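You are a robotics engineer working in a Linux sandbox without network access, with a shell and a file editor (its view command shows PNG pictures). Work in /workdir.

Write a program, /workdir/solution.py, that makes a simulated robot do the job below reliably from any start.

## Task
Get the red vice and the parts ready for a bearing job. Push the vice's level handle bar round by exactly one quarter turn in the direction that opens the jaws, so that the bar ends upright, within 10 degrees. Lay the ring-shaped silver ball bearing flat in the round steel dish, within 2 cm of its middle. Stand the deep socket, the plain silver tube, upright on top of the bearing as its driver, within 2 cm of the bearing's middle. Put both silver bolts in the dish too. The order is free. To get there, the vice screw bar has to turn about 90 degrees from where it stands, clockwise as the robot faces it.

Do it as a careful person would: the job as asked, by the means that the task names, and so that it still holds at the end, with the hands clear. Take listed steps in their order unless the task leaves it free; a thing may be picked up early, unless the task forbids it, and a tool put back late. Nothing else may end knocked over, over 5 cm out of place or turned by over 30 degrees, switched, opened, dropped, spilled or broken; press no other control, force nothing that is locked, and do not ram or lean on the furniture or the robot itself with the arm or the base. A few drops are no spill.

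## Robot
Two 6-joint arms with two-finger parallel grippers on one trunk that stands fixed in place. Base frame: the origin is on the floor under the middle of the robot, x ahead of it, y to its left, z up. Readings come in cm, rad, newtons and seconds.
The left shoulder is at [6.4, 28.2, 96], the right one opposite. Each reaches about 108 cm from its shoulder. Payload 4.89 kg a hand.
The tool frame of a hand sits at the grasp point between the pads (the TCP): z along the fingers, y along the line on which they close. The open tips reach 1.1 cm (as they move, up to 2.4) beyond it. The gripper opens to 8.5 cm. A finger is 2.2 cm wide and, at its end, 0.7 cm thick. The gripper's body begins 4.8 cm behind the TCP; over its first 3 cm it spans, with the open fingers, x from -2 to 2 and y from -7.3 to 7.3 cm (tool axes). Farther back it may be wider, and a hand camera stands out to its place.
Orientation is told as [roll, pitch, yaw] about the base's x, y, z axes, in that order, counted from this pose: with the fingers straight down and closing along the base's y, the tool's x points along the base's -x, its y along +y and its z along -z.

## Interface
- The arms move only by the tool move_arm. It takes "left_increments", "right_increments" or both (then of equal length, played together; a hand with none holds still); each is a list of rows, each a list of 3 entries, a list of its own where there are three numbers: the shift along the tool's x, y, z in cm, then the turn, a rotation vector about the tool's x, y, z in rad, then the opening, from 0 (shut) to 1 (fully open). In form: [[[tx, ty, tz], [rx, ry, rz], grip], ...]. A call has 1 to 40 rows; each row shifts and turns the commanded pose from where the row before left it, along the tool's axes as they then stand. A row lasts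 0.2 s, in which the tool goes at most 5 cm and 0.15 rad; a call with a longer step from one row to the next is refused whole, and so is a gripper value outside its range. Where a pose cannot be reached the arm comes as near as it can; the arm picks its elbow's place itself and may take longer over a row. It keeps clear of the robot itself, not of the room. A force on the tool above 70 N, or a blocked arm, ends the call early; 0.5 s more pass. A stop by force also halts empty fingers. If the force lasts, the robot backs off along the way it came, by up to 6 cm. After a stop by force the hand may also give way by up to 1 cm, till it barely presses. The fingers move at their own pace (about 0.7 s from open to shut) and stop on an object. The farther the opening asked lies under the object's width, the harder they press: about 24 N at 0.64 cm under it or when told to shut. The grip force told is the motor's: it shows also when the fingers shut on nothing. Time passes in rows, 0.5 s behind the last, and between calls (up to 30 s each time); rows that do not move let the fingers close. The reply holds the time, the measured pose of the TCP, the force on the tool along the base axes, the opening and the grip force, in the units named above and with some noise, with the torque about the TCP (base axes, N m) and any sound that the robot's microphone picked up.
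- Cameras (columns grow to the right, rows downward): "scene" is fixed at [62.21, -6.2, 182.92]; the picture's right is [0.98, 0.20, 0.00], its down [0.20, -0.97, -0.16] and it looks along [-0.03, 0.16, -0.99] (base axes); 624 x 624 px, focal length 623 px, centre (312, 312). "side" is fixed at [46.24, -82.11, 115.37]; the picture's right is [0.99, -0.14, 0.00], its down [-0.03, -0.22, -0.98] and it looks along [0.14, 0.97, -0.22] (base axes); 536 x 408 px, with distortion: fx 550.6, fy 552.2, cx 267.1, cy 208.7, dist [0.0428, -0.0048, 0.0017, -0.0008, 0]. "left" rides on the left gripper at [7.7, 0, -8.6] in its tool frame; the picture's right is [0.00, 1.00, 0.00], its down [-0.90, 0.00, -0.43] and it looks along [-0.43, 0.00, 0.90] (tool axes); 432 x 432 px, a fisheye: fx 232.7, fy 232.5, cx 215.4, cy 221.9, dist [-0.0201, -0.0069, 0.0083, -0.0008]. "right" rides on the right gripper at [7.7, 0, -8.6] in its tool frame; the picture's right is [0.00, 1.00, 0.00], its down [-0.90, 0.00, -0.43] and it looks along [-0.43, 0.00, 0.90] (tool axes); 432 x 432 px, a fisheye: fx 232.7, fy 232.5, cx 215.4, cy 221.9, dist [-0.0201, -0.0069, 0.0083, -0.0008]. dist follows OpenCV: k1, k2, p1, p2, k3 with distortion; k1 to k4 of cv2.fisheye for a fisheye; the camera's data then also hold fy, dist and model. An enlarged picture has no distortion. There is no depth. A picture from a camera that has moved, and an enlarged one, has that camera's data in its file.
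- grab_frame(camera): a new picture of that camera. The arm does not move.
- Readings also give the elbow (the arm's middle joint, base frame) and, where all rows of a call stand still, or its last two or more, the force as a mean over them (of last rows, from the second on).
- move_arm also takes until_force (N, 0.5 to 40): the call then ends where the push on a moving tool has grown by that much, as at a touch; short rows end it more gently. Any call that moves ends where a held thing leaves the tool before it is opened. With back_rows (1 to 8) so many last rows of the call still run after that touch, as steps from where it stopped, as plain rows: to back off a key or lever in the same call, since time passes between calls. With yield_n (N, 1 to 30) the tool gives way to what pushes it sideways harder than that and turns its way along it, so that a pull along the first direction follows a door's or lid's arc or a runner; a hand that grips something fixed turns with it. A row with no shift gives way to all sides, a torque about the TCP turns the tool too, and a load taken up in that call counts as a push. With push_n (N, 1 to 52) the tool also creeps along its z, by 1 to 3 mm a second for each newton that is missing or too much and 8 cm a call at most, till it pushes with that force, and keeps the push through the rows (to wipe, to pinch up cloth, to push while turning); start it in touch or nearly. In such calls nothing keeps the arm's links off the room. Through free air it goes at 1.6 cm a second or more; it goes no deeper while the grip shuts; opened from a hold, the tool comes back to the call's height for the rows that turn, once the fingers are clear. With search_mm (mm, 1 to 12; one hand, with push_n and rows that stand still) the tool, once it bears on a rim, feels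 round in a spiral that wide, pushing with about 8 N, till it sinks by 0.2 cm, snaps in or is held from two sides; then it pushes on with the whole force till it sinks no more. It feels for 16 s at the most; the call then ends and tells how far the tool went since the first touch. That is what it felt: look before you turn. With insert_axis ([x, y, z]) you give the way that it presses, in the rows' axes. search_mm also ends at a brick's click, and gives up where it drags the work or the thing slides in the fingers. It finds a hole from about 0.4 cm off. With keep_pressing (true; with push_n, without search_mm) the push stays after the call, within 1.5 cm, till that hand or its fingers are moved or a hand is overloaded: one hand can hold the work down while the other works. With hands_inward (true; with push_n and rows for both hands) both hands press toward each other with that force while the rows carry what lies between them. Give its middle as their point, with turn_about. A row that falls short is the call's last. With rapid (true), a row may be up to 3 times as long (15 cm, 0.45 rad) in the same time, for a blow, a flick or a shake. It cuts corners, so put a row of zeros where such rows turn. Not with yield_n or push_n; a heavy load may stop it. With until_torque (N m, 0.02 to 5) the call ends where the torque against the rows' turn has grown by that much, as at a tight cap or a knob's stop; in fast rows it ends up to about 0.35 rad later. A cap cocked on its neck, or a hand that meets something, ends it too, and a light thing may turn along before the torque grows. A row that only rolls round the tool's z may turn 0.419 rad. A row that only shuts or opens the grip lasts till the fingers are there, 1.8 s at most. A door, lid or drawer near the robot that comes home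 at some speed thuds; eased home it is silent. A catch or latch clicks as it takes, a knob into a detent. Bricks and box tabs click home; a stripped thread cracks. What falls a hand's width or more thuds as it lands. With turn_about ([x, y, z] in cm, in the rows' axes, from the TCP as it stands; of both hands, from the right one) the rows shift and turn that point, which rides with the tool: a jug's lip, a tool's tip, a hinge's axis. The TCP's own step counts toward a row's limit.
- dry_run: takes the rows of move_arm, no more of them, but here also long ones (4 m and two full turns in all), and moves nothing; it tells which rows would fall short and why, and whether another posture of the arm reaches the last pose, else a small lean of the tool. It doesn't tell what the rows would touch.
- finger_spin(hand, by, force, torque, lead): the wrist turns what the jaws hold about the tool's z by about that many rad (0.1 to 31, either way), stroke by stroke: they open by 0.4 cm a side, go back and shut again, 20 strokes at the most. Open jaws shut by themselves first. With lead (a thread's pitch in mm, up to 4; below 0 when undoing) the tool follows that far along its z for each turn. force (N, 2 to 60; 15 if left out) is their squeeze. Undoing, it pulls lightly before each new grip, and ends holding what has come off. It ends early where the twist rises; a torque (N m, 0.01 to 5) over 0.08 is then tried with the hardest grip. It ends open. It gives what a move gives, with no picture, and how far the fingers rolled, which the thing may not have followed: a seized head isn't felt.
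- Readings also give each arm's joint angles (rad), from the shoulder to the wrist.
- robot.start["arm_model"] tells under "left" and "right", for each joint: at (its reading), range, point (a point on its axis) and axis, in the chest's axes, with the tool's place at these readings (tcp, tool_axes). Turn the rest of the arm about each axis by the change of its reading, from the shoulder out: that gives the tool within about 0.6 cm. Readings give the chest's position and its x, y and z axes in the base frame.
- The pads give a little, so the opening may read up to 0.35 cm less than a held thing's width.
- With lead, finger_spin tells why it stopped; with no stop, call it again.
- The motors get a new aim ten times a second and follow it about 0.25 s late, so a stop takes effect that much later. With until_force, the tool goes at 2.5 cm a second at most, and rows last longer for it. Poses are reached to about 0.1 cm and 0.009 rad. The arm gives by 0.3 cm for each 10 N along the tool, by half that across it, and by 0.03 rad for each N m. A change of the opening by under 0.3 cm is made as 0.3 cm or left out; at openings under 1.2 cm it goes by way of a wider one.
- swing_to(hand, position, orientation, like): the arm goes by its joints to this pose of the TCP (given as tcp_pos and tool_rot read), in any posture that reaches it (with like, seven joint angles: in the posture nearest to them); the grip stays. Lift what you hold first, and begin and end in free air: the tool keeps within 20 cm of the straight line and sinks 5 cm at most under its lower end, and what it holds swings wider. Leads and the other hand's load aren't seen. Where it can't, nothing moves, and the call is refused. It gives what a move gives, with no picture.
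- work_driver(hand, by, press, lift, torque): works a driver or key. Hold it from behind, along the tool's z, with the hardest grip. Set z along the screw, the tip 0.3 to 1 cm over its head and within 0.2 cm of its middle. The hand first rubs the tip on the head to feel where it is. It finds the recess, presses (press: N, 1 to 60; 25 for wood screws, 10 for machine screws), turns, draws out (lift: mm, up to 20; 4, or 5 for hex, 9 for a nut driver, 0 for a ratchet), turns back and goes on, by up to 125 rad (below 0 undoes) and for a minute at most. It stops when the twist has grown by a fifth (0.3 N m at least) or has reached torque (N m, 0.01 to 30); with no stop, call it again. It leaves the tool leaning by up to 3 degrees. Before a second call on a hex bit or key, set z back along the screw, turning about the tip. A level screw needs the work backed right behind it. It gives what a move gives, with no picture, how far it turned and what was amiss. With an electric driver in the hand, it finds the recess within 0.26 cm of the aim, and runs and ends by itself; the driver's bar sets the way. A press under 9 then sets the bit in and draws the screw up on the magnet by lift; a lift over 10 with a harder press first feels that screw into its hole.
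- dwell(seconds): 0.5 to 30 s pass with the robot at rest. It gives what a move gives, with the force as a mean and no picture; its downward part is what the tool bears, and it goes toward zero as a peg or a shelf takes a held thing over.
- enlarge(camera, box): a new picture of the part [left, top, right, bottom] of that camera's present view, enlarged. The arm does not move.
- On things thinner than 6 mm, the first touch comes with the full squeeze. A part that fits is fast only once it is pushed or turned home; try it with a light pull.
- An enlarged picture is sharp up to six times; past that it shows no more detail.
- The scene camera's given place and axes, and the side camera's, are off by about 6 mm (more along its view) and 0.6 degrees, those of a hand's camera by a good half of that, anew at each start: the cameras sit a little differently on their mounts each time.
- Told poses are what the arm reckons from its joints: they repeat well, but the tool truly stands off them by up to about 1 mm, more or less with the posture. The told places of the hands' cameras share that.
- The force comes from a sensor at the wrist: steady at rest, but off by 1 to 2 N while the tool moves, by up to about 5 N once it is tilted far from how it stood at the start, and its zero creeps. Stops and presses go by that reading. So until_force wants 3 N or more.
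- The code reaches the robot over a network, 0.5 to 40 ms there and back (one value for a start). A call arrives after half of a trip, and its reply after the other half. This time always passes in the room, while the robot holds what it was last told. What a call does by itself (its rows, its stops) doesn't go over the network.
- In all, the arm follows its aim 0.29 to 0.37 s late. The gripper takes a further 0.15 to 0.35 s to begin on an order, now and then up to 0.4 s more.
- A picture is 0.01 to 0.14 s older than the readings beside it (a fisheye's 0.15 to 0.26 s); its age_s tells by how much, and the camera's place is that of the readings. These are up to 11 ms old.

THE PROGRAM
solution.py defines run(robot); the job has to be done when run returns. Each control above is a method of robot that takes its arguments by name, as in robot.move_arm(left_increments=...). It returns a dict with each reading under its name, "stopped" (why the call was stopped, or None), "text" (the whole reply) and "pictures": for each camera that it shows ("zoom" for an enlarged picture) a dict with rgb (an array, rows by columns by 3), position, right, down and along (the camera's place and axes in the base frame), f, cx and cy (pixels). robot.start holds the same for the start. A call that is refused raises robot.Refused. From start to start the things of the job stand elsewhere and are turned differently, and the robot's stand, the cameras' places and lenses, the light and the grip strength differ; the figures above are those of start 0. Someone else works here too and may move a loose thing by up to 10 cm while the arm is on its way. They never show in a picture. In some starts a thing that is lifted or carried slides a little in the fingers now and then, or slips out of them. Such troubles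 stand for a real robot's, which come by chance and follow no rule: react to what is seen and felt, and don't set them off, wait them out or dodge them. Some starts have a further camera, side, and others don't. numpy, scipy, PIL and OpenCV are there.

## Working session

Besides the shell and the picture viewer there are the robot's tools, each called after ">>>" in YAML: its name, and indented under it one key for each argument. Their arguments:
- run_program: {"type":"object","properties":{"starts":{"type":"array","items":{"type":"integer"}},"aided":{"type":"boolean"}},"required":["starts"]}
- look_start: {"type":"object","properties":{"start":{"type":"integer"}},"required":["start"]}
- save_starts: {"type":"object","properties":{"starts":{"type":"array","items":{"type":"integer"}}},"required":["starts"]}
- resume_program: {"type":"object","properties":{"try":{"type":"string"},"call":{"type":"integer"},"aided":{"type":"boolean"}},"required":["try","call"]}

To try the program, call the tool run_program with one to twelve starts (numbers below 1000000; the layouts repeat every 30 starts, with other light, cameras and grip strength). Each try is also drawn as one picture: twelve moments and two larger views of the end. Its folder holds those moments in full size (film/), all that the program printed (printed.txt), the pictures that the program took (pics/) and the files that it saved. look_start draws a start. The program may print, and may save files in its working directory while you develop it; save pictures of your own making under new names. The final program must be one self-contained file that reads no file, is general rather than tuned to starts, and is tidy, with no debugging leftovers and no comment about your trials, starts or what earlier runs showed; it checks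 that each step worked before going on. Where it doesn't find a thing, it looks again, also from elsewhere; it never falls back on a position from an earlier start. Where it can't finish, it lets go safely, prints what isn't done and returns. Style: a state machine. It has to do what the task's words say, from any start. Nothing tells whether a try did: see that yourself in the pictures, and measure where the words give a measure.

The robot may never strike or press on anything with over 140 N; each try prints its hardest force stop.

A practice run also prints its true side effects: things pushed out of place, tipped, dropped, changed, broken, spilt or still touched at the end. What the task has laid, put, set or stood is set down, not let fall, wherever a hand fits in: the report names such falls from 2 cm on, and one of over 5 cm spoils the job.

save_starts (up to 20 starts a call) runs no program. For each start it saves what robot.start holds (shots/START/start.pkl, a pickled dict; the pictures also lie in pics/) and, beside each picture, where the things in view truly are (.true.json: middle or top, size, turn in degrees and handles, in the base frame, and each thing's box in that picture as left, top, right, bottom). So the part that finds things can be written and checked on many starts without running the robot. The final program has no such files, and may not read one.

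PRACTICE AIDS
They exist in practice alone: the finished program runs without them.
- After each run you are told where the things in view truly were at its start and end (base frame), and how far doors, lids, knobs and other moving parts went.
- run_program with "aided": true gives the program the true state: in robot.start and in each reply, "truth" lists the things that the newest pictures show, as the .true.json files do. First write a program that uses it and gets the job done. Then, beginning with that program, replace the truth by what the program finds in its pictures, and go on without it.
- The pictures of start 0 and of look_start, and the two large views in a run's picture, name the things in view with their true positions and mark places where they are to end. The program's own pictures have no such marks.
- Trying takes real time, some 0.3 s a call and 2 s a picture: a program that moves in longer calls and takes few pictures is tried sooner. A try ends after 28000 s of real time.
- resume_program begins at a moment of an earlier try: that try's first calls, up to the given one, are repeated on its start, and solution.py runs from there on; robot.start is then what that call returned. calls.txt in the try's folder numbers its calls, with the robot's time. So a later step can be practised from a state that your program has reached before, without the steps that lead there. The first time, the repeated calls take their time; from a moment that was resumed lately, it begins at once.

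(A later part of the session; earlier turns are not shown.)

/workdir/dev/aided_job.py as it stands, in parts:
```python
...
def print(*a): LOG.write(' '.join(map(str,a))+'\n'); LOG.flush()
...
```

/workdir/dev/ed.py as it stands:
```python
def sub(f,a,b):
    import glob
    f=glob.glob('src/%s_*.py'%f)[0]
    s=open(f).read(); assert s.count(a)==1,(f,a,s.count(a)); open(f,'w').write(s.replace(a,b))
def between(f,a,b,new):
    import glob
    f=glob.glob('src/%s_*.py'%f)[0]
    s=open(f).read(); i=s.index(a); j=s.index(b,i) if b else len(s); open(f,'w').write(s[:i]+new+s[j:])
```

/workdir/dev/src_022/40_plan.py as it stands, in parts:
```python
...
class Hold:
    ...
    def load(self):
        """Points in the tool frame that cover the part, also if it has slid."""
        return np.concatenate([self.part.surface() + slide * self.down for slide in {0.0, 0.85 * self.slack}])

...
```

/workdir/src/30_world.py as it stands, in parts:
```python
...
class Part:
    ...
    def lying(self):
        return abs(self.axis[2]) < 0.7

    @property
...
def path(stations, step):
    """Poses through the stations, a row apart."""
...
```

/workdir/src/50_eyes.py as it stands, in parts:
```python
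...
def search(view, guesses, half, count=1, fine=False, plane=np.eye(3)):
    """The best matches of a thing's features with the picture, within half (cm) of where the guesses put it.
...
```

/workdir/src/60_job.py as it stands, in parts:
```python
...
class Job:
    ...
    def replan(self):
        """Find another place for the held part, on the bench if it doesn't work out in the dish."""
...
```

>>> run_program:
  starts: [82,83,112,113,24,28,126,135]
  aided: true

```text
start 82: the program ran to its end; ended at 599 s after 238 calls; force stops 0; side effects: parts dish was pushed out of place; picture: runs/026_start82/film.png
truly, at the start (base frame, cm): vice screw bar middle [50.9, -26.9, 84.6], turned to 0.0 degrees (shut 0.0, open 200.0); ball bearing race middle [48.9, -61.8, 80.6], turned -136.0 degrees; steel parts dish middle [89.6, -41.6, 82.1], turned -148.0 degrees; deep socket middle [58.7, -64.8, 83.0], turned 19.0 degrees; bolt middle [63.9, -58.7, 80.9], turned -68.0 degrees; bolt middle [36.7, -58.2, 80.9], turned 133.0 degrees; bench grinder plug middle [70.2, -21.5, 88.5], turned 45.0 degrees; vice jaw middle [56.2, -32.1, 87.0], slid to 0.0 (shut 0.0, open 8.0); bench grinder cord middle [77.9, -22.9, 81.2]; shop scale middle [78.1, -84.5, 101.0], turned 135.0 degrees; shop scale tare button middle [84.0, -70.1, 86.4], slid to -0.0 (shut 0.0, open 0.2)
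truly, at the end (base frame, cm): vice screw bar middle [50.8, -26.8, 84.6], turned to 89.6 degrees (shut 0.0, open 200.0); ball bearing race middle [48.9, -61.8, 80.6], turned -136.0 degrees; steel parts dish middle [100.0, -37.6, 82.6], turned -129.0 degrees; deep socket middle [58.7, -64.8, 83.0], turned 19.0 degrees; bolt middle [97.7, -40.3, 83.1], turned -43.0 degrees; bolt middle [103.2, -41.0, 82.7], turned -139.0 degrees
truly, parts that move: vice screw bar turns from 0 (shut) to 200 (open) degrees: 0 at the start, 0 to 89.6 on the way, 89.6 at the end; vice jaw slides from 0 (shut) to 80 (open) mm: 0 at the start, 0 to 1.5 on the way, 1.5 at the end; shop scale tare button slides from 0 (shut) to 2 (open) mm: -0 at the start, -0 to -0 on the way, -0 at the end; bench grinder wheels turns from 0 (shut) to 180 (open) degrees: 0 at the start, 0 to 0 on the way, 0 at the end
Stopped in state choose: TypeError("can't multiply sequence by non-int of type 'numpy.bool'")
Not done: the bearing in the middle of the dish; the socket upright on the bearing.

start 83: the program ran to its end; ended at 327 s after 158 calls; force stops 0; side effects: none; picture: runs/026_start83/film.png
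truly, at the start (base frame, cm): vice screw bar middle [72.0, 15.0, 84.6], turned to 0.0 degrees (shut 0.0, open 200.0); ball bearing race middle [68.7, -6.9, 80.6], turned -175.0 degrees; steel parts dish middle [80.3, -17.6, 82.1], turned -93.0 degrees; deep socket middle [51.8, 0.6, 83.0], turned -162.0 degrees; bolt middle [33.9, -21.5, 80.9], turned 51.0 degrees; bolt middle [45.2, 1.4, 80.9], turned -168.0 degrees; shop scale tare button middle [64.9, -39.0, 86.4], slid to -0.0 (shut 0.0, open 0.2); shop scale middle [50.5, -45.0, 101.0], turned 90.0 degrees; vice jaw middle [72.0, 7.5, 87.0], slid to 0.0 (shut 0.0, open 8.0); bench grinder plug middle [89.5, 5.2, 88.5], turned 0.0 degrees
truly, at the end (base frame, cm): vice screw bar middle [72.0, 15.2, 84.6], turned to 89.0 degrees (shut 0.0, open 200.0); ball bearing race middle [68.7, -6.9, 80.6], turned -175.0 degrees; steel parts dish middle [80.3, -17.6, 82.1], turned -93.0 degrees; deep socket middle [51.8, 0.6, 83.0], turned -162.0 degrees; bolt middle [80.1, -13.7, 82.3], turned -163.0 degrees; bolt middle [81.2, -20.8, 82.3], turned -167.0 degrees; shop scale middle [50.5, -45.0, 101.0], turned 90.0 degrees; shop scale tare button middle [64.9, -39.0, 86.4], slid to -0.0 (shut 0.0, open 0.2)
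truly, parts that move: vice screw bar turns from 0 (shut) to 200 (open) degrees: 0 at the start, 0 to 89 on the way, 89 at the end; shop scale tare button slides from 0 (shut) to 2 (open) mm: -0 at the start, -0 to -0 on the way, -0 at the end; vice jaw slides from 0 (shut) to 80 (open) mm: 0 at the start, 0 to 1.5 on the way, 1.5 at the end; bench grinder wheels turns from 0 (shut) to 180 (open) degrees: 0 at the start, 0 to 0 on the way, 0 at the end
Stopped in state choose: TypeError("can't multiply sequence by non-int of type 'numpy.bool'")
Not done: the bearing in the middle of the dish; the socket upright on the bearing.

start 112: the program ran to its end; ended at 257 s after 117 calls; force stops 0; side effects: none; picture: runs/026_start112/film.png
truly, at the start (base frame, cm): vice screw bar middle [50.9, -26.9, 84.6], turned to 0.0 degrees (shut 0.0, open 200.0); ball bearing race middle [48.9, -61.8, 80.6], turned -136.0 degrees; steel parts dish middle [89.6, -41.6, 82.1], turned -148.0 degrees; deep socket middle [58.7, -64.8, 83.0], turned 19.0 degrees; bolt middle [63.9, -58.7, 80.9], turned -68.0 degrees; bolt middle [36.7, -58.2, 80.9], turned 133.0 degrees; vice jaw middle [56.2, -32.1, 87.0], slid to 0.0 (shut 0.0, open 8.0); bench grinder plug middle [70.2, -21.5, 88.5], turned 45.0 degrees
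truly, at the end (base frame, cm): vice screw bar middle [50.8, -26.8, 84.6], turned to 89.3 degrees (shut 0.0, open 200.0); ball bearing race middle [48.9, -61.8, 80.6], turned -136.0 degrees; steel parts dish middle [89.6, -41.6, 82.1], turned -148.0 degrees; deep socket middle [58.7, -64.8, 83.0], turned 19.0 degrees; bolt middle [86.3, -43.5, 82.3], turned -61.0 degrees; bolt middle [92.6, -39.1, 82.3], turned 134.0 degrees; vice jaw middle [56.1, -32.0, 87.0], slid to 0.15 (shut 0.0, open 8.0)
truly, parts that move: vice screw bar turns from 0 (shut) to 200 (open) degrees: 0 at the start, 0 to 89.3 on the way, 89.3 at the end; vice jaw slides from 0 (shut) to 80 (open) mm: 0 at the start, 0 to 1.5 on the way, 1.5 at the end; bench grinder wheels turns from 0 (shut) to 180 (open) degrees: 0 at the start, 0 to 0 on the way, 0 at the end; shop scale tare button slides from 0 (shut) to 2 (open) mm: -0 at the start, -0 to -0 on the way, -0 at the end
Stopped in state choose: TypeError("can't multiply sequence by non-int of type 'numpy.bool'")
Not done: the bearing in the middle of the dish; the socket upright on the bearing.

start 113: the program ran to its end; ended at 363 s after 149 calls; force stops 0; side effects: none; picture: runs/026_start113/film.png
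truly, at the start (base frame, cm): vice screw bar middle [72.0, 15.0, 84.6], turned to 0.0 degrees (shut 0.0, open 200.0); ball bearing race middle [68.7, -6.9, 80.6], turned -175.0 degrees; steel parts dish middle [80.3, -17.6, 82.1], turned -93.0 degrees; deep socket middle [51.8, 0.6, 83.0], turned -162.0 degrees; bolt middle [33.9, -21.5, 80.9], turned 51.0 degrees; bolt middle [45.2, 1.4, 80.9], turned -168.0 degrees; shop scale tare button middle [64.9, -39.0, 86.4], slid to -0.0 (shut 0.0, open 0.2); vice jaw middle [72.0, 7.5, 87.0], slid to 0.0 (shut 0.0, open 8.0); shop scale middle [50.5, -45.0, 101.0], turned 90.0 degrees; bench grinder plug middle [89.5, 5.2, 88.5], turned 0.0 degrees
truly, at the end (base frame, cm): vice screw bar middle [72.0, 15.2, 84.6], turned to 90.2 degrees (shut 0.0, open 200.0); ball bearing race middle [68.7, -6.9, 80.6], turned -175.0 degrees; steel parts dish middle [80.3, -17.6, 82.1], turned -93.0 degrees; deep socket middle [51.8, 0.6, 83.0], turned -162.0 degrees; bolt middle [80.4, -13.8, 82.3], turned -164.0 degrees; bolt middle [81.3, -21.0, 82.3], turned -167.0 degrees; shop scale middle [50.5, -45.0, 101.0], turned 90.0 degrees; shop scale tare button middle [64.9, -39.0, 86.4], slid to -0.0 (shut 0.0, open 0.2)
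truly, parts that move: vice screw bar turns from 0 (shut) to 200 (open) degrees: 0 at the start, 0 to 90.2 on the way, 90.2 at the end; shop scale tare button slides from 0 (shut) to 2 (open) mm: -0 at the start, -0 to -0 on the way, -0 at the end; vice jaw slides from 0 (shut) to 80 (open) mm: 0 at the start, 0 to 1.5 on the way, 1.5 at the end; bench grinder wheels turns from 0 (shut) to 180 (open) degrees: 0 at the start, 0 to 0 on the way, 0 at the end
Stopped in state choose: TypeError("can't multiply sequence by non-int of type 'numpy.bool'")
Not done: the bearing in the middle of the dish; the socket upright on the bearing.

start 24: the program ran to its end; ended at 291 s after 142 calls; force stops 0; side effects: none; picture: runs/026_start24/film.png
truly, at the start (base frame, cm): vice screw bar middle [55.0, 12.0, 84.6], turned to 0.0 degrees (shut 0.0, open 200.0); ball bearing race middle [84.3, -1.2, 80.6], turned -66.0 degrees; steel parts dish middle [91.6, 27.7, 82.1], turned 159.0 degrees; deep socket middle [61.9, -19.2, 83.0], turned 0.0 degrees; bolt middle [81.2, -26.0, 80.9], turned -65.0 degrees; bolt middle [87.9, -13.6, 80.9], turned -100.0 degrees; bench grinder plug middle [64.9, 29.5, 88.5], turned 90.0 degrees; bench grinder wheels middle [83.0, 50.0, 92.5], turned to 0.0 degrees (shut 0.0, open 180.0); bench grinder cord middle [71.3, 33.9, 81.2]; vice jaw middle [62.5, 12.0, 87.0], slid to 0.0 (shut 0.0, open 8.0)
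truly, at the end (base frame, cm): vice screw bar middle [54.8, 12.0, 84.6], turned to 91.7 degrees (shut 0.0, open 200.0); ball bearing race middle [84.3, -1.2, 80.6], turned -66.0 degrees; steel parts dish middle [91.6, 27.7, 82.1], turned 159.0 degrees; deep socket middle [61.9, -19.2, 83.0], turned 0.0 degrees; bolt middle [94.6, 25.7, 82.3], turned 38.0 degrees; bolt middle [90.4, 31.2, 82.3], turned 22.0 degrees; bench grinder plug middle [64.9, 29.5, 88.5], turned 90.0 degrees
truly, parts that move: vice screw bar turns from 0 (shut) to 200 (open) degrees: 0 at the start, 0 to 91.7 on the way, 91.7 at the end; bench grinder wheels turns from 0 (shut) to 180 (open) degrees: 0 at the start, 0 to 0 on the way, 0 at the end; vice jaw slides from 0 (shut) to 80 (open) mm: 0 at the start, 0 to 1.5 on the way, 1.5 at the end; shop scale tare button slides from 0 (shut) to 2 (open) mm: -0 at the start, -0 to -0 on the way, -0 at the end
Stopped in state choose: TypeError("can't multiply sequence by non-int of type 'numpy.bool'")
Not done: the bearing in the middle of the dish; the socket upright on the bearing.

start 28: the program ran to its end; ended at 227 s after 111 calls; force stops 0; side effects: none; picture: runs/026_start28/film.png
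truly, at the start (base frame, cm): vice screw bar middle [55.0, 17.0, 84.6], turned to 0.0 degrees (shut 0.0, open 200.0); ball bearing race middle [87.3, -16.9, 80.6], turned -109.0 degrees; steel parts dish middle [82.9, 18.7, 82.1], turned -99.0 degrees; deep socket middle [72.5, -1.5, 83.0], turned -133.0 degrees; bolt middle [90.1, 0.8, 80.9], turned 26.0 degrees; bolt middle [79.4, 4.3, 80.9], turned -1.0 degrees; vice jaw middle [62.5, 17.0, 87.0], slid to 0.0 (shut 0.0, open 8.0); bench grinder plug middle [64.9, 34.5, 88.5], turned 90.0 degrees; bench grinder cord middle [71.3, 38.9, 81.2]
truly, at the end (base frame, cm): vice screw bar middle [54.8, 17.0, 84.6], turned to 90.3 degrees (shut 0.0, open 200.0); ball bearing race middle [87.3, -16.9, 80.6], turned -109.0 degrees; steel parts dish middle [82.9, 18.7, 82.1], turned -99.0 degrees; deep socket middle [72.5, -1.5, 83.0], turned -133.0 degrees; bolt middle [83.9, 15.0, 82.3], turned 12.0 degrees; bolt middle [81.9, 22.1, 82.3], turned 16.0 degrees; bench grinder plug middle [64.9, 34.5, 88.5], turned 90.0 degrees
truly, parts that move: vice screw bar turns from 0 (shut) to 200 (open) degrees: 0 at the start, 0 to 90.3 on the way, 90.3 at the end; vice jaw slides from 0 (shut) to 80 (open) mm: 0 at the start, 0 to 1.5 on the way, 1.5 at the end; bench grinder wheels turns from 0 (shut) to 180 (open) degrees: 0 at the start, 0 to 0 on the way, 0 at the end; shop scale tare button slides from 0 (shut) to 2 (open) mm: -0 at the start, -0 to -0 on the way, -0 at the end
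Stopped in state choose: TypeError("can't multiply sequence by non-int of type 'numpy.bool'")
Not done: the bearing in the middle of the dish; the socket upright on the bearing.

start 126: the program ran to its end; ended at 346 s after 163 calls; force stops 0; side effects: none; picture: runs/026_start126/film.png
truly, at the start (base frame, cm): vice screw bar middle [55.0, 12.0, 84.6], turned to 0.0 degrees (shut 0.0, open 200.0); ball bearing race middle [68.9, 1.2, 80.6], turned -27.0 degrees; steel parts dish middle [86.3, 31.4, 82.1], turned 173.0 degrees; deep socket middle [70.7, -26.6, 83.0], turned -149.0 degrees; bolt middle [89.0, -27.0, 80.9], turned -128.0 degrees; bolt middle [83.7, -19.7, 80.9], turned -45.0 degrees; bench grinder plug middle [64.8, 29.5, 88.5], turned 90.0 degrees; vice jaw middle [62.5, 12.0, 87.0], slid to 0.0 (shut 0.0, open 8.0); bench grinder cord middle [71.3, 33.9, 81.2]
truly, at the end (base frame, cm): vice screw bar middle [54.8, 12.0, 84.6], turned to 91.2 degrees (shut 0.0, open 200.0); ball bearing race middle [68.9, 1.2, 80.6], turned -27.0 degrees; steel parts dish middle [86.3, 31.4, 82.1], turned 173.0 degrees; deep socket middle [70.7, -26.6, 83.0], turned -149.0 degrees; bolt middle [88.6, 28.9, 82.3], turned -148.0 degrees; bolt middle [83.6, 34.0, 82.3], turned 52.0 degrees; bench grinder plug middle [64.8, 29.5, 88.5], turned 90.0 degrees
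truly, parts that move: vice screw bar turns from 0 (shut) to 200 (open) degrees: 0 at the start, 0 to 91.2 on the way, 91.2 at the end; vice jaw slides from 0 (shut) to 80 (open) mm: 0 at the start, 0 to 1.5 on the way, 1.5 at the end; bench grinder wheels turns from 0 (shut) to 180 (open) degrees: 0 at the start, 0 to 0 on the way, 0 at the end; shop scale tare button slides from 0 (shut) to 2 (open) mm: -0 at the start, -0 to -0 on the way, -0 at the end
Stopped in state choose: TypeError("can't multiply sequence by non-int of type 'numpy.bool'")
Not done: the bearing in the middle of the dish; the socket upright on the bearing.

start 135: the program ran to its end; ended at 364 s after 143 calls; force stops 0; side effects: none; picture: runs/026_start135/film.png
truly, at the start (base frame, cm): vice screw bar middle [55.0, 7.0, 84.6], turned to 0.0 degrees (shut 0.0, open 200.0); ball bearing race middle [78.2, -14.5, 80.6], turned -104.0 degrees; steel parts dish middle [100.0, 18.7, 82.1], turned -92.0 degrees; deep socket middle [68.4, -5.3, 83.0], turned 121.0 degrees; bolt middle [86.2, -7.9, 80.9], turned -151.0 degrees; bolt middle [95.0, -5.9, 80.9], turned -42.0 degrees; bench grinder plug middle [64.8, 24.5, 88.5], turned 90.0 degrees; vice jaw middle [62.5, 7.0, 87.0], slid to 0.0 (shut 0.0, open 8.0); bench grinder cord middle [71.3, 28.9, 81.2]
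truly, at the end (base frame, cm): vice screw bar middle [54.8, 7.0, 84.6], turned to 90.0 degrees (shut 0.0, open 200.0); ball bearing race middle [78.2, -14.5, 80.6], turned -104.0 degrees; steel parts dish middle [100.0, 18.7, 82.1], turned -92.0 degrees; deep socket middle [68.4, -5.3, 83.0], turned 121.0 degrees; bolt middle [97.7, 17.3, 82.3], turned 122.0 degrees; bolt middle [99.9, 23.4, 82.3], turned 8.0 degrees; bench grinder plug middle [64.8, 24.5, 88.5], turned 90.0 degrees
truly, parts that move: vice screw bar turns from 0 (shut) to 200 (open) degrees: 0 at the start, 0 to 90 on the way, 90 at the end; vice jaw slides from 0 (shut) to 80 (open) mm: 0 at the start, 0 to 1.5 on the way, 1.5 at the end; bench grinder wheels turns from 0 (shut) to 180 (open) degrees: 0 at the start, 0 to 0 on the way, 0 at the end; shop scale tare button slides from 0 (shut) to 2 (open) mm: -0 at the start, -0 to -0 on the way, -0 at the end
Stopped in state choose: TypeError("can't multiply sequence by non-int of type 'numpy.bool'")
Not done: the bearing in the middle of the dish; the socket upright on the bearing.
```

```bash
cd /workdir; python - <<'E'
import sys; sys.path.insert(0,'dev')
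from ed import *
sub('30','''        return abs(self.axis[2]) < 0.7
''','''        return bool(abs(self.axis[2]) < 0.7)
''')
E
grep -v "^      pic" runs/026_start82/log.txt | cut -c1-330 | head -70
```

```text
locate>calibrate [0 cpu 1] vice[49.85, -26.15, 84.6] h-44.0 a0.0 s0.49 parks [[50.01, 41.99, 126.0, 0.0, 0.0, 0.0], [32.01, -63.91, 126.0, 0.0, 0.0, -0.7]]
calibrate>map_bench [59 cpu 20] bench 80.18 marks 9381
map_bench>survey [59 cpu 24] vice[50.7, -26.85, 84.78] h-45.0 a0.0 s0.49 dish [89.45, -41.65, 80.18]
survey>feel_bench [59 cpu 35] dish[89.45, -41.65] bearing[48.87, -61.8, 80.78] h0 s0.84 socket[58.62, -64.75, 83.18] h0 s0.70 bolt[63.94, -58.75, 81.03] h113 s0.58 bolt[36.06, -57.58, 81.03] h-47 s0.43
    stop right stopped in row 20 (right hand): TOUCH; the commanded pose now lies on  err [-0.01, -0.03, 1.33] w 0.0 F [0.1, 0.6, 0.9]
feel_bench>map_bench [109 cpu 38] bench 80.02 marks 9298
map_bench>turn_bar [117 cpu 39] vice[50.7, -26.85, 84.62] h-45.0 a0.0 s0.49 dish [89.45, -41.65, 80.02]
turn_bar>turn_bar [144 cpu 41] 
turn_bar>survey [151 cpu 42] 
survey>choose [156 cpu 47] dish[89.45, -41.65] bearing[48.87, -61.8, 80.62] h0 s0.82 socket[58.62, -64.75, 83.02] h0 s0.73 bolt[63.94, -58.75, 80.87] h113 s0.59 bolt[36.61, -58.18, 80.87] h-47 s0.62
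choose>approach [156 cpu 59] right bolt[63.94, -58.75, 80.87] h113 s0.59 DISH [63.87, -58.59, 82.75, 0.0, -0.09, -1.17] open 2.7 -> [86.68, -43.06, 84.23, -0.21, -0.09, -1.05] cost 1.4
approach>grasp [179 cpu 59] bolt[64.09, -58.75, 80.87] h113 s0.53 | truth g race[48.9, -61.8, 80.6] y-136 t0 s dish[89.6, -41.6, 82.1] y-148 t0 socket[58.7, -64.8, 83.0] y19 t0 bolt[63.9, -58.7, 80.9] y-68 t0 bolt[36.7, -58.2, 80.9] y133 t0
grasp>carry [189 cpu 59] w 0.96
carry>aim [193 cpu 59] 
aim>set_down [193 cpu 60] bolt[64.09, -58.75, 80.87] h113 s0.53 | truth g race[48.9, -61.8, 80.6] y-136 t0 s dish[89.6, -41.6, 82.1] y-148 t0 socket[58.7, -64.8, 83.0] y19 t0 bolt[86.4, -43.2, 86.0] y-62 t12 bolt[36.7, -58.2, 80.9] y133 t0
    stop right stopped in row 18 (right hand): TOUCH; the commanded pose now lies on  err [0.02, -0.02, 0.84] w 0.96 F [0.5, -0.3, 1.2]
set_down>survey [205 cpu 60] 
survey>choose [210 cpu 63] dish[89.45, -41.65] bolt[86.25, -43.55, 82.27] h119 s0.44 bearing[48.87, -61.8, 80.62] h0 s0.82 socket[58.62, -64.75, 83.02] h0 s0.73 bolt[36.61, -58.13, 80.87] h-47 s0.61
choose>approach [210 cpu 65] right bolt[36.61, -58.13, 80.87] h-47 s0.61 DISH [36.72, -58.25, 82.75, 0.0, 0.09, -0.82] open 2.7 -> [91.76, -39.57, 84.23, 0.21, 0.09, -0.79] cost 1.2
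approach>grasp [222 cpu 66] bolt[36.61, -58.13, 80.87] h-47 s0.55 | truth g race[48.9, -61.8, 80.6] y-136 t0 s dish[89.6, -41.6, 82.1] y-148 t0 socket[58.7, -64.8, 83.0] y19 t0 bolt[86.3, -43.5, 82.3] y-61 t0 bolt[36.7, -58.2, 80.9] y133 t0
grasp>carry [231 cpu 66] w 0.96
carry>aim [239 cpu 66] 
aim>replan [239 cpu 66] bolt[36.61, -58.13, 80.87] h-47 s0.55 | truth g race[48.9, -61.8, 80.6] y-136 t0 s dish[100.0, -37.8, 82.5] y-128 t5 socket[58.7, -64.8, 83.0] y19 t0 bolt[97.6, -40.6, 83.0] y-42 t5 bolt[93.4, -40.9, 83.6] y128 t51
replan>replan [239 cpu 68] right bolt[36.61, -58.13, 80.87] h-47 s0.55 DISH [36.72, -58.25, 82.75, 0.0, 0.09, -0.82] open 2.7 -> None cost 1.2
replan>replan [239 cpu 68] right bolt[36.61, -58.13, 80.87] h-47 s0.55 DISH [36.72, -58.25, 82.75, 0.0, 0.09, -0.82] open 2.7 -> None cost 1.2
replan>carry [239 cpu 68] right bolt[36.61, -58.13, 80.87] h-47 s0.55 bench [36.72, -58.25, 82.75, 0.0, 0.09, -0.82] open 2.7 -> [83.66, -39.25, 82.75, 0.0, 0.09, 0.04] cost 1.2
carry>set_down [244 cpu 68] 
    stop right stopped in row 15 (right hand): TOUCH; the commanded pose now lies on  err [0.05, 0.02, 2.11] w 0.96 F [0.5, -0.1, 1.9]
set_down>survey [255 cpu 68] 
survey>choose [260 cpu 72] dish[100.27, -37.52] bolt[98.07, -40.42, 82.27] h136 s0.42 bearing[48.87, -61.8, 80.62] h0 s0.81 socket[58.62, -64.75, 83.02] h0 s0.73 bolt[86.35, -39.14, 80.87] h0 s0.61
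choose>approach [260 cpu 114] right bolt[86.35, -39.14, 80.87] h0 s0.61 DISH [85.61, -39.14, 82.9, 0.0, -0.35, -0.0] open 2.7 -> [100.58, -41.12, 84.28, -0.1, -0.35, 0.52] cost 4.7
approach>grasp [301 cpu 115] bolt[86.3, -39.14, 80.87] h0 s0.51 | truth g race[48.9, -61.8, 80.6] y-136 t0 s dish[100.1, -37.6, 82.6] y-129 t7 socket[58.7, -64.8, 83.0] y19 t0 bolt[97.7, -40.3, 83.2] y-43 t7 bolt[86.5, -39.1, 80.9] y180 t0
grasp>carry [310 cpu 115] w 0.96
carry>aim [316 cpu 115] 
aim>set_down [316 cpu 115] bolt[86.3, -39.14, 80.87] h0 s0.51 | truth g race[48.9, -61.8, 80.6] y-136 t0 s dish[100.1, -37.6, 82.6] y-129 t7 socket[58.7, -64.8, 83.0] y19 t0 bolt[97.7, -40.3, 83.2] y-43 t7 bolt[101.5, -40.8, 85.7] y-153 t5
    stop right stopped in row 7 (right hand): TOUCH; the commanded pose now lies on t err [0.06, 0.02, 0.57] w 0.96 F [0.6, 0.4, 0.0]
set_down>replan [321 cpu 115] 
replan>carry [321 cpu 116] right bolt[86.3, -39.14, 80.87] h0 s0.51 bench [85.56, -39.14, 82.9, 0.0, -0.35, -0.0] open 2.7 -> [88.76, -51.17, 82.9, 0.0, -0.35, -0.11] cost 4.7
carry>set_down [327 cpu 116] 
    stop right stopped in row 13 (right hand): TOUCH; the commanded pose now lies on  err [-0.01, 0.04, 2.26] w 0.96 F [0.6, 0.7, 0.6]
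set_down>survey [338 cpu 116] 
survey>choose [343 cpu 142] dish[100.22, -37.52] bearing[48.87, -61.8, 80.62] h0 s0.81 socket[58.62, -64.75, 83.02] h0 s0.73 bolt[89.53, -51.15, 80.87] h-7 s0.59 bolt[98.07, -40.42, 82.27] h136 s0.41
choose>approach [343 cpu 179] right bolt[89.53, -51.15, 80.87] h-7 s0.59 DISH [88.33, -50.83, 83.01, -0.07, -0.52, -0.12] open 2.7 -> [100.07, -41.22, 84.41, -0.31, -0.52, 0.52] cost 6.2
approach>grasp [406 cpu 180] bolt[89.53, -51.15, 80.87] h-7 s0.49 | truth g race[48.9, -61.8, 80.6] y-136 t0 s dish[100.1, -37.6, 82.6] y-129 t7 socket[58.7, -64.8, 83.0] y19 t0 bolt[97.7, -40.3, 83.2] y-43 t7 bolt[89.7, -51.2, 80.9] y172 t0
grasp>carry [415 cpu 180] w 0.99
    stop right stopped in row 6 (right hand): the held thing left the tool; the comma err [-6.2, -5.05, 0.9] w 0.0 F [1.1, -0.4, 0.1]
carry>recover [420 cpu 180] 
recover>survey [422 cpu 180] 
survey>choose [428 cpu 208] dish[100.22, -37.52] bearing[48.87, -61.8, 80.62] h0 s0.82 socket[58.62, -64.75, 83.02] h0 s0.73 bolt[92.61, -49.66, 80.87] h-10 s0.59 bolt[98.07, -40.42, 82.27] h136 s0.41
choose>approach [428 cpu 259] right bolt[92.61, -49.66, 80.87] h-10 s0.59 DISH [91.43, -49.27, 83.01, -0.07, -0.52, -0.17] open 2.7 -> [100.07, -41.22, 84.41, -0.31, -0.52, 0.52] cost 6.2
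approach>grasp [492 cpu 260] bolt[92.61, -49.66, 80.87] h-10 s0.43 | truth g race[48.9, -61.8, 80.6] y-136 t0 s dish[100.1, -37.6, 82.6] y-129 t7 socket[58.7, -64.8, 83.0] y19 t0 bolt[97.7, -40.3, 83.2] y-43 t7 bolt[92.7, -49.8, 80.8] y172 t60
grasp>carry [502 cpu 260] w 0.96
carry>aim [506 cpu 261] 
aim>set_down [506 cpu 261] bolt[92.61, -49.66, 80.87] h-10 s0.43 | truth g race[48.9, -61.8, 80.6] y-136 t0 s dish[100.1, -37.6, 82.6] y-129 t7 socket[58.7, -64.8, 83.0] y19 t0 bolt[97.7, -40.3, 83.2] y-43 t7 bolt[101.6, -41.4, 85.9] y-156 t49
    stop right stopped in row 7 (right hand): TOUCH; the commanded pose now lies on t err [0.03, 0.02, 0.42] w 0.96 F [0.6, 0.6, 1.8]
set_down>replan [511 cpu 261] 
replan>carry [511 cpu 261] right bolt[92.61, -49.66, 80.87] h-10 s0.43 bench [91.43, -49.27, 83.01, -0.07, -0.52, -0.17] open 2.7 -> [88.28, -50.94, 83.01, -0.07, -0.52, -0.11] cost 6.2
    stop right stopped in row 12 (right hand): the held thing left the tool; the comm err [-0.03, -0.03, 0.14] w 0.0 F [1.2, 0.8, 0.3]
carry>recover [516 cpu 261] 
recover>survey [518 cpu 261] 
survey>choose [524 cpu 265] dish[100.2, -37.56] bolt[98.05, -40.41, 82.27] h136 s0.42 bearing[48.87, -61.8, 80.62] h0 s0.82 socket[58.62, -64.75, 83.02] h0 s0.73 bolt[90.31, -50.25, 80.87] h-7 s0.60
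choose>approach [524 cpu 334] right bolt[90.31, -50.25, 80.87] h-7 s0.60 DISH [89.3, -49.77, 83.14, -0.14, -0.44, -0.12] open 2.7 -> [101.4, -41.33, 84.45, -0.31, -0.44, 0.79] cost 7.3
approach>grasp [564 cpu 335] bolt[90.36, -50.25, 80.87] h-7 s0.49 | truth g race[48.9, -61.8, 80.6] y-136 t0 s dish[100.0, -37.6, 82.6] y-129 t7 socket[58.7, -64.8, 83.0] y19 t0 bolt[97.7, -40.3, 83.1] y-43 t7 bolt[90.5, -50.4, 80.8] y177 t60
grasp>carry [574 cpu 335] w 0.96
carry>aim [579 cpu 335] 
aim>set_down [579 cpu 335] bolt[90.36, -50.25, 80.87] h-7 s0.49 | truth g race[48.9, -61.8, 80.6] y-136 t0 s dish[100.0, -37.6, 82.6] y-129 t7 socket[58.7, -64.8, 83.0] y19 t0 bolt[97.7, -40.3, 83.1] y-43 t7 bolt[102.8, -41.0, 85.7] y-135 t51
    stop right stopped in row 8 (right hand): TOUCH; the commanded pose now lies on t err [0.03, -0.04, 1.67] w 0.96 F [0.5, 0.9, 0.9]
set_down>survey [589 cpu 335] 
survey>choose [597 cpu 338] dish[100.25, -37.56] bolt[103.0, -40.91, 82.27] h40 s0.48 bolt[98.05, -40.46, 82.27] h136 s0.43 bearing[48.87, -61.8, 80.62] h0 s0.81 socket[58.62, -64.75, 83.02] h0 s0.73
    EXC Traceback (most recent call last):
```

View /workdir/runs/026_start82/film.png

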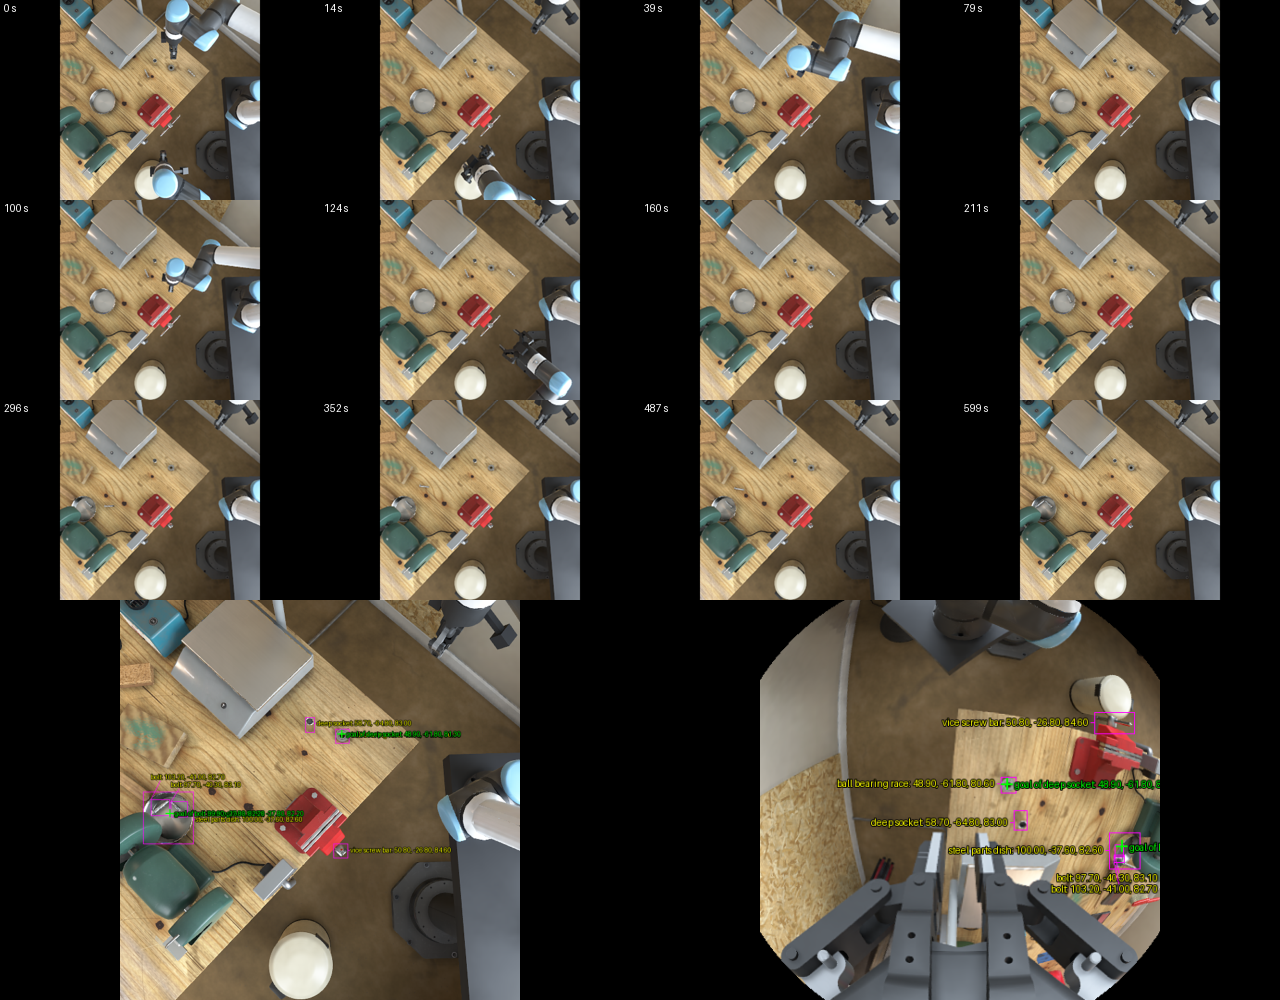

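```bash
cd /workdir; grep -nE " 2[2-4][0-9]\.[0-9]" runs/026_start82/calls.txt | cut -c1-260; head -5 runs/026_start82/calls.txt | cut -c1-300; ls runs/026_start82; python - <<'E'
import pickle,numpy as np
P=pickle.load(open('runs/026_start82/pics.pkl','rb'))
for i,p in enumerate(P):
    if p['name'].startswith(('aim','approach')) and p['read']['time_s']<250:
        r=p['read']; print(i,p['name'],r['time_s'],r['right_tcp_pos'],r['right_tool_rot'],r['right_width'],r['right_force'],r.get('stopped'),r.get('sounds'))
print(r.keys())
E
```

```text
98:98 222.1 s move_arm
99:99 222.1 s enlarge
100:100 223.9 s move_arm
101:101 227.9 s move_arm
102:102 229.9 s move_arm
103:103 231.7 s move_arm
104:104 239.2 s move_arm
105:105 239.2 s enlarge
106:106 239.4 s enlarge
107:107 244.6 s move_arm
108:108 245.8 s move_arm
109:109 247.8 s move_arm
1 0.3 s grab_frame
2 0.8 s enlarge
3 5.5 s move_arm
4 8.5 s move_arm
5 8.5 s grab_frame
calls.txt
film
film.png
log.txt
pics
pics.pkl
printed.txt
solution.py
world.pkl
41 approach_right 179.6 [64.03, -58.86, 89.8] [0.005, -0.089, -1.168] 2.69 [0.4, 1.1, 0.1] None None
42 aim_right 193.4 [86.76, -42.96, 87.78] [-0.207, -0.091, -1.051] 0.96 [-0.1, 0.3, 0.1] None None
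48 approach_right 222.1 [36.59, -58.33, 89.76] [0.0, 0.087, -0.819] 2.72 [0.1, -0.2, 0.2] None None
49 aim_right 239.2 [91.74, -39.71, 87.63] [0.204, 0.087, -0.791] 0.99 [-5.2, -2.3, -0.4] None None
50 aim_right 239.2 [91.74, -39.71, 87.63] [0.204, 0.087, -0.791] 0.99 [-5.2, -2.3, -0.4] None None
dict_keys(['stopped', 'time_s', 'left_tcp_pos', 'left_tool_rot', 'left_force', 'left_mean force', 'left_torque', 'left_width', 'left_finger_force', 'left_joint angles', 'left_elbow', 'right_tcp_pos', 'right_tool_rot', 'right_force', 'right_mean force', 'right_torque', 'right_width', 'right_finger_force', 'right_joint angles', 'right_elbow', "right joints allow a turn about the tool's z of", 'chest position', 'chest axes'])
```

```bash
cd /workdir; python - <<'E'
import pickle,numpy as np,cv2
P=pickle.load(open('runs/026_start82/pics.pkl','rb'))
ims=[cv2.resize(P[i]['pic']['rgb'],(520,520)) for i in (42,49,50)]
cv2.imwrite('/tmp/a.png',np.hstack(ims)[...,::-1])
print([t for t in P[49]['truth'] if t['name']=='bolt'])
print({k:v for k,v in P[49]['read'].items() if k.startswith('right')})
E
```

```text
[{'name': 'bolt', 'centre': [97.6, -40.6, 83.0], 'size': [5.8, 2.0, 1.7], 'yaw': -42.0, 'tilt': 5, 'foot_top_z': [82.0, 84.0]}, {'name': 'bolt', 'centre': [93.4, -40.9, 83.6], 'size': [5.8, 2.0, 1.7], 'yaw': 128.0, 'tilt': 51, 'foot_top_z': [80.7, 86.4]}]
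{'right_tcp_pos': [91.74, -39.71, 87.63], 'right_tool_rot': [0.204, 0.087, -0.791], 'right_force': [-5.2, -2.3, -0.4], 'right_mean force': [-4.93, -2.24, -0.21], 'right_torque': [-0.13, 0.15, -0.12], 'right_width': 0.99, 'right_finger_force': 43.8, 'right_joint angles': [-0.192, 0.956, 0.0, 0.866, 1.866, 1.354, 0.613], 'right_elbow': [40.2, -47.89, 120.49], "right joints allow a turn about the tool's z of": [2.443, -3.665]}
```

View /tmp/a.png

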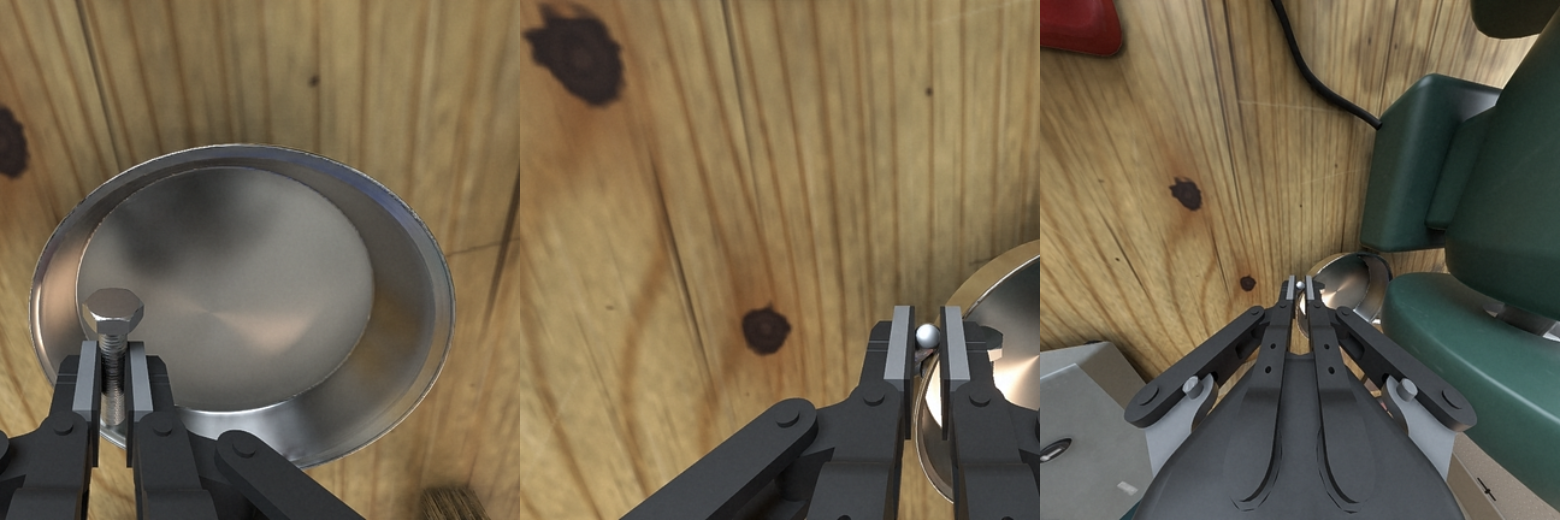

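```bash
cd /workdir; python - <<'E'
import glob,re,numpy as np
n=0
for f in sorted(glob.glob('runs/*/log.txt')):
    L=[l for l in open(f) if not l.startswith('      ')]
    if any('INJ' in l for l in L): continue
    last=None; ev=[]; kind=None; n+=1
    for i,l in enumerate(L):
        m=re.search(r'(?:^survey>\w+ \[.*?\] dish\[|s dish\[)([-\d.]+), ([-\d.]+)',l)
        if l.startswith(('choose>approach','replan>carry')): kind=re.search(r'(left|right) ([a-z~]+)',l).group(2)
        if m:
            p=np.array([float(m.group(1)),float(m.group(2))])
            if last is not None and np.linalg.norm(p-last)>1: ev.append('dish %.1f at %s(%s)'%(np.linalg.norm(p-last),l.split()[0],kind))
            last=p
        if l.startswith('aim>replan'): ev.append('aim>replan')
        if l.startswith('set_down>replan'): ev.append('sd>replan(%s)'%kind)
        if '>recover' in l.split()[0]: ev.append('slip(%s,%s)'%(kind,l.split('>')[0]))
        if l.startswith('aim>') and kind=='bolt':
            for z,t in re.findall(r'bolt\[[-\d.]+, [-\d.]+, ([\d.]+)\] y-?\d+ t(\d+)',l):
                if 82.9<float(z)<85.3: ev.append('low bolt z%s t%s'%(z,t))
    if ev: print(f.split('/')[1],ev)
print(n)
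E
```

```text
009_start11 ['slip(bolt,carry)']
011_start15 ['slip(bearing,carry)', 'slip(bearing,carry)', 'slip(bearing,carry)', 'slip(bearing,carry)', 'slip(bearing,carry)', 'slip(bearing,carry)', 'slip(bearing,carry)']
011_start31 ['slip(bearing,carry)']
012_start10 ['slip(bolt,carry)', 'slip(socket,carry)', 'slip(socket~,carry)', 'dish 8.2 at aim>replan(socket)', 'aim>replan', 'dish 8.0 at aim>replan(socket)', 'aim>replan', 'sd>replan(socket)', 'sd>replan(socket)', 'sd>replan(socket)', 'sd>replan(socket)', 'sd>replan(socket)', 'sd>replan(socket)']
012_start31 ['slip(bearing,carry)']
013_start10 ['slip(bearing,carry)']
013_start15 ['slip(bolt,carry)', 'slip(bolt,carry)']
014_start36 ['slip(bolt,carry)', 'slip(bolt,carry)', 'slip(bearing,carry)', 'slip(bearing,carry)', 'slip(bearing,carry)']
014_start61 ['slip(bolt,carry)']
014_start75 ['slip(bearing,carry)']
020_start100 ['slip(bolt,carry)']
020_start91 ['dish 6.3 at survey>choose(None)']
020_start92 ['slip(bolt,set_down)']
020_start97 ['slip(socket,carry)', 'slip(socket~,carry)']
021_start100 ['slip(bolt,carry)', 'slip(socket,carry)']
021_start103 ['slip(bolt,carry)', 'slip(socket,carry)']
021_start104 ['slip(bolt,carry)', 'slip(bolt,set_down)']
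021_start106 ['slip(bolt,carry)']
021_start107 ['slip(bolt,carry)', 'slip(bearing,carry)']Traceback (most recent call last):
  File "<stdin>", line 16, in <module>
IndexError: list index out of range
```

```bash
cd /workdir; cat > dev/events.py <<'E'
import glob,re,sys,numpy as np
n=0
for f in sorted(glob.glob('runs/%s/log.txt'%sys.argv[1])):
    L=[l for l in open(f) if not l.startswith('      ') and l.strip()]
    if any('INJ' in l for l in L): continue
    last=None; ev=[]; kind=None; n+=1
    for i,l in enumerate(L):
        m=re.search(r'(?:^survey>\w+ \[.*?\] dish\[|s dish\[)([-\d.]+), ([-\d.]+)',l)
        if l.startswith(('choose>approach','replan>carry')): kind=re.search(r'(left|right) ([a-z~]+)',l).group(2)
        if m:
            p=np.array([float(m.group(1)),float(m.group(2))])
            if last is not None and np.linalg.norm(p-last)>1: ev.append('dish %.1f at %s(%s)'%(np.linalg.norm(p-last),l.split()[0],kind))
            last=p
        if l.startswith('aim>replan'): ev.append('aim>replan')
        if l.startswith('set_down>replan'): ev.append('sd>replan(%s)'%kind)
        if '>recover' in l.split()[0]: ev.append('slip(%s,%s)'%(kind,l.split('>')[0]))
        if l.startswith('aim>') and kind=='bolt':
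            for z,t in re.findall(r'bolt\[[-\d.]+, [-\d.]+, ([\d.]+)\] y-?\d+ t(\d+)',l):
                if 82.9<float(z)<85.3: ev.append('low bolt z%s t%s'%(z,t))
    if ev: print(f.split('/')[1],ev[:12])
print(n)
E
python dev/events.py '02[2-6]*'; ls runs/0[01]*/log.txt | wc -l
```

```text
026_start82 ['dish 11.1 at aim>replan(bolt)', 'aim>replan', 'low bolt z83.0 t5', 'low bolt z83.6 t51', 'low bolt z83.2 t7', 'sd>replan(bolt)', 'slip(bolt,carry)', 'low bolt z83.2 t7', 'sd>replan(bolt)', 'slip(bolt,carry)', 'low bolt z83.1 t7']
10
74
```

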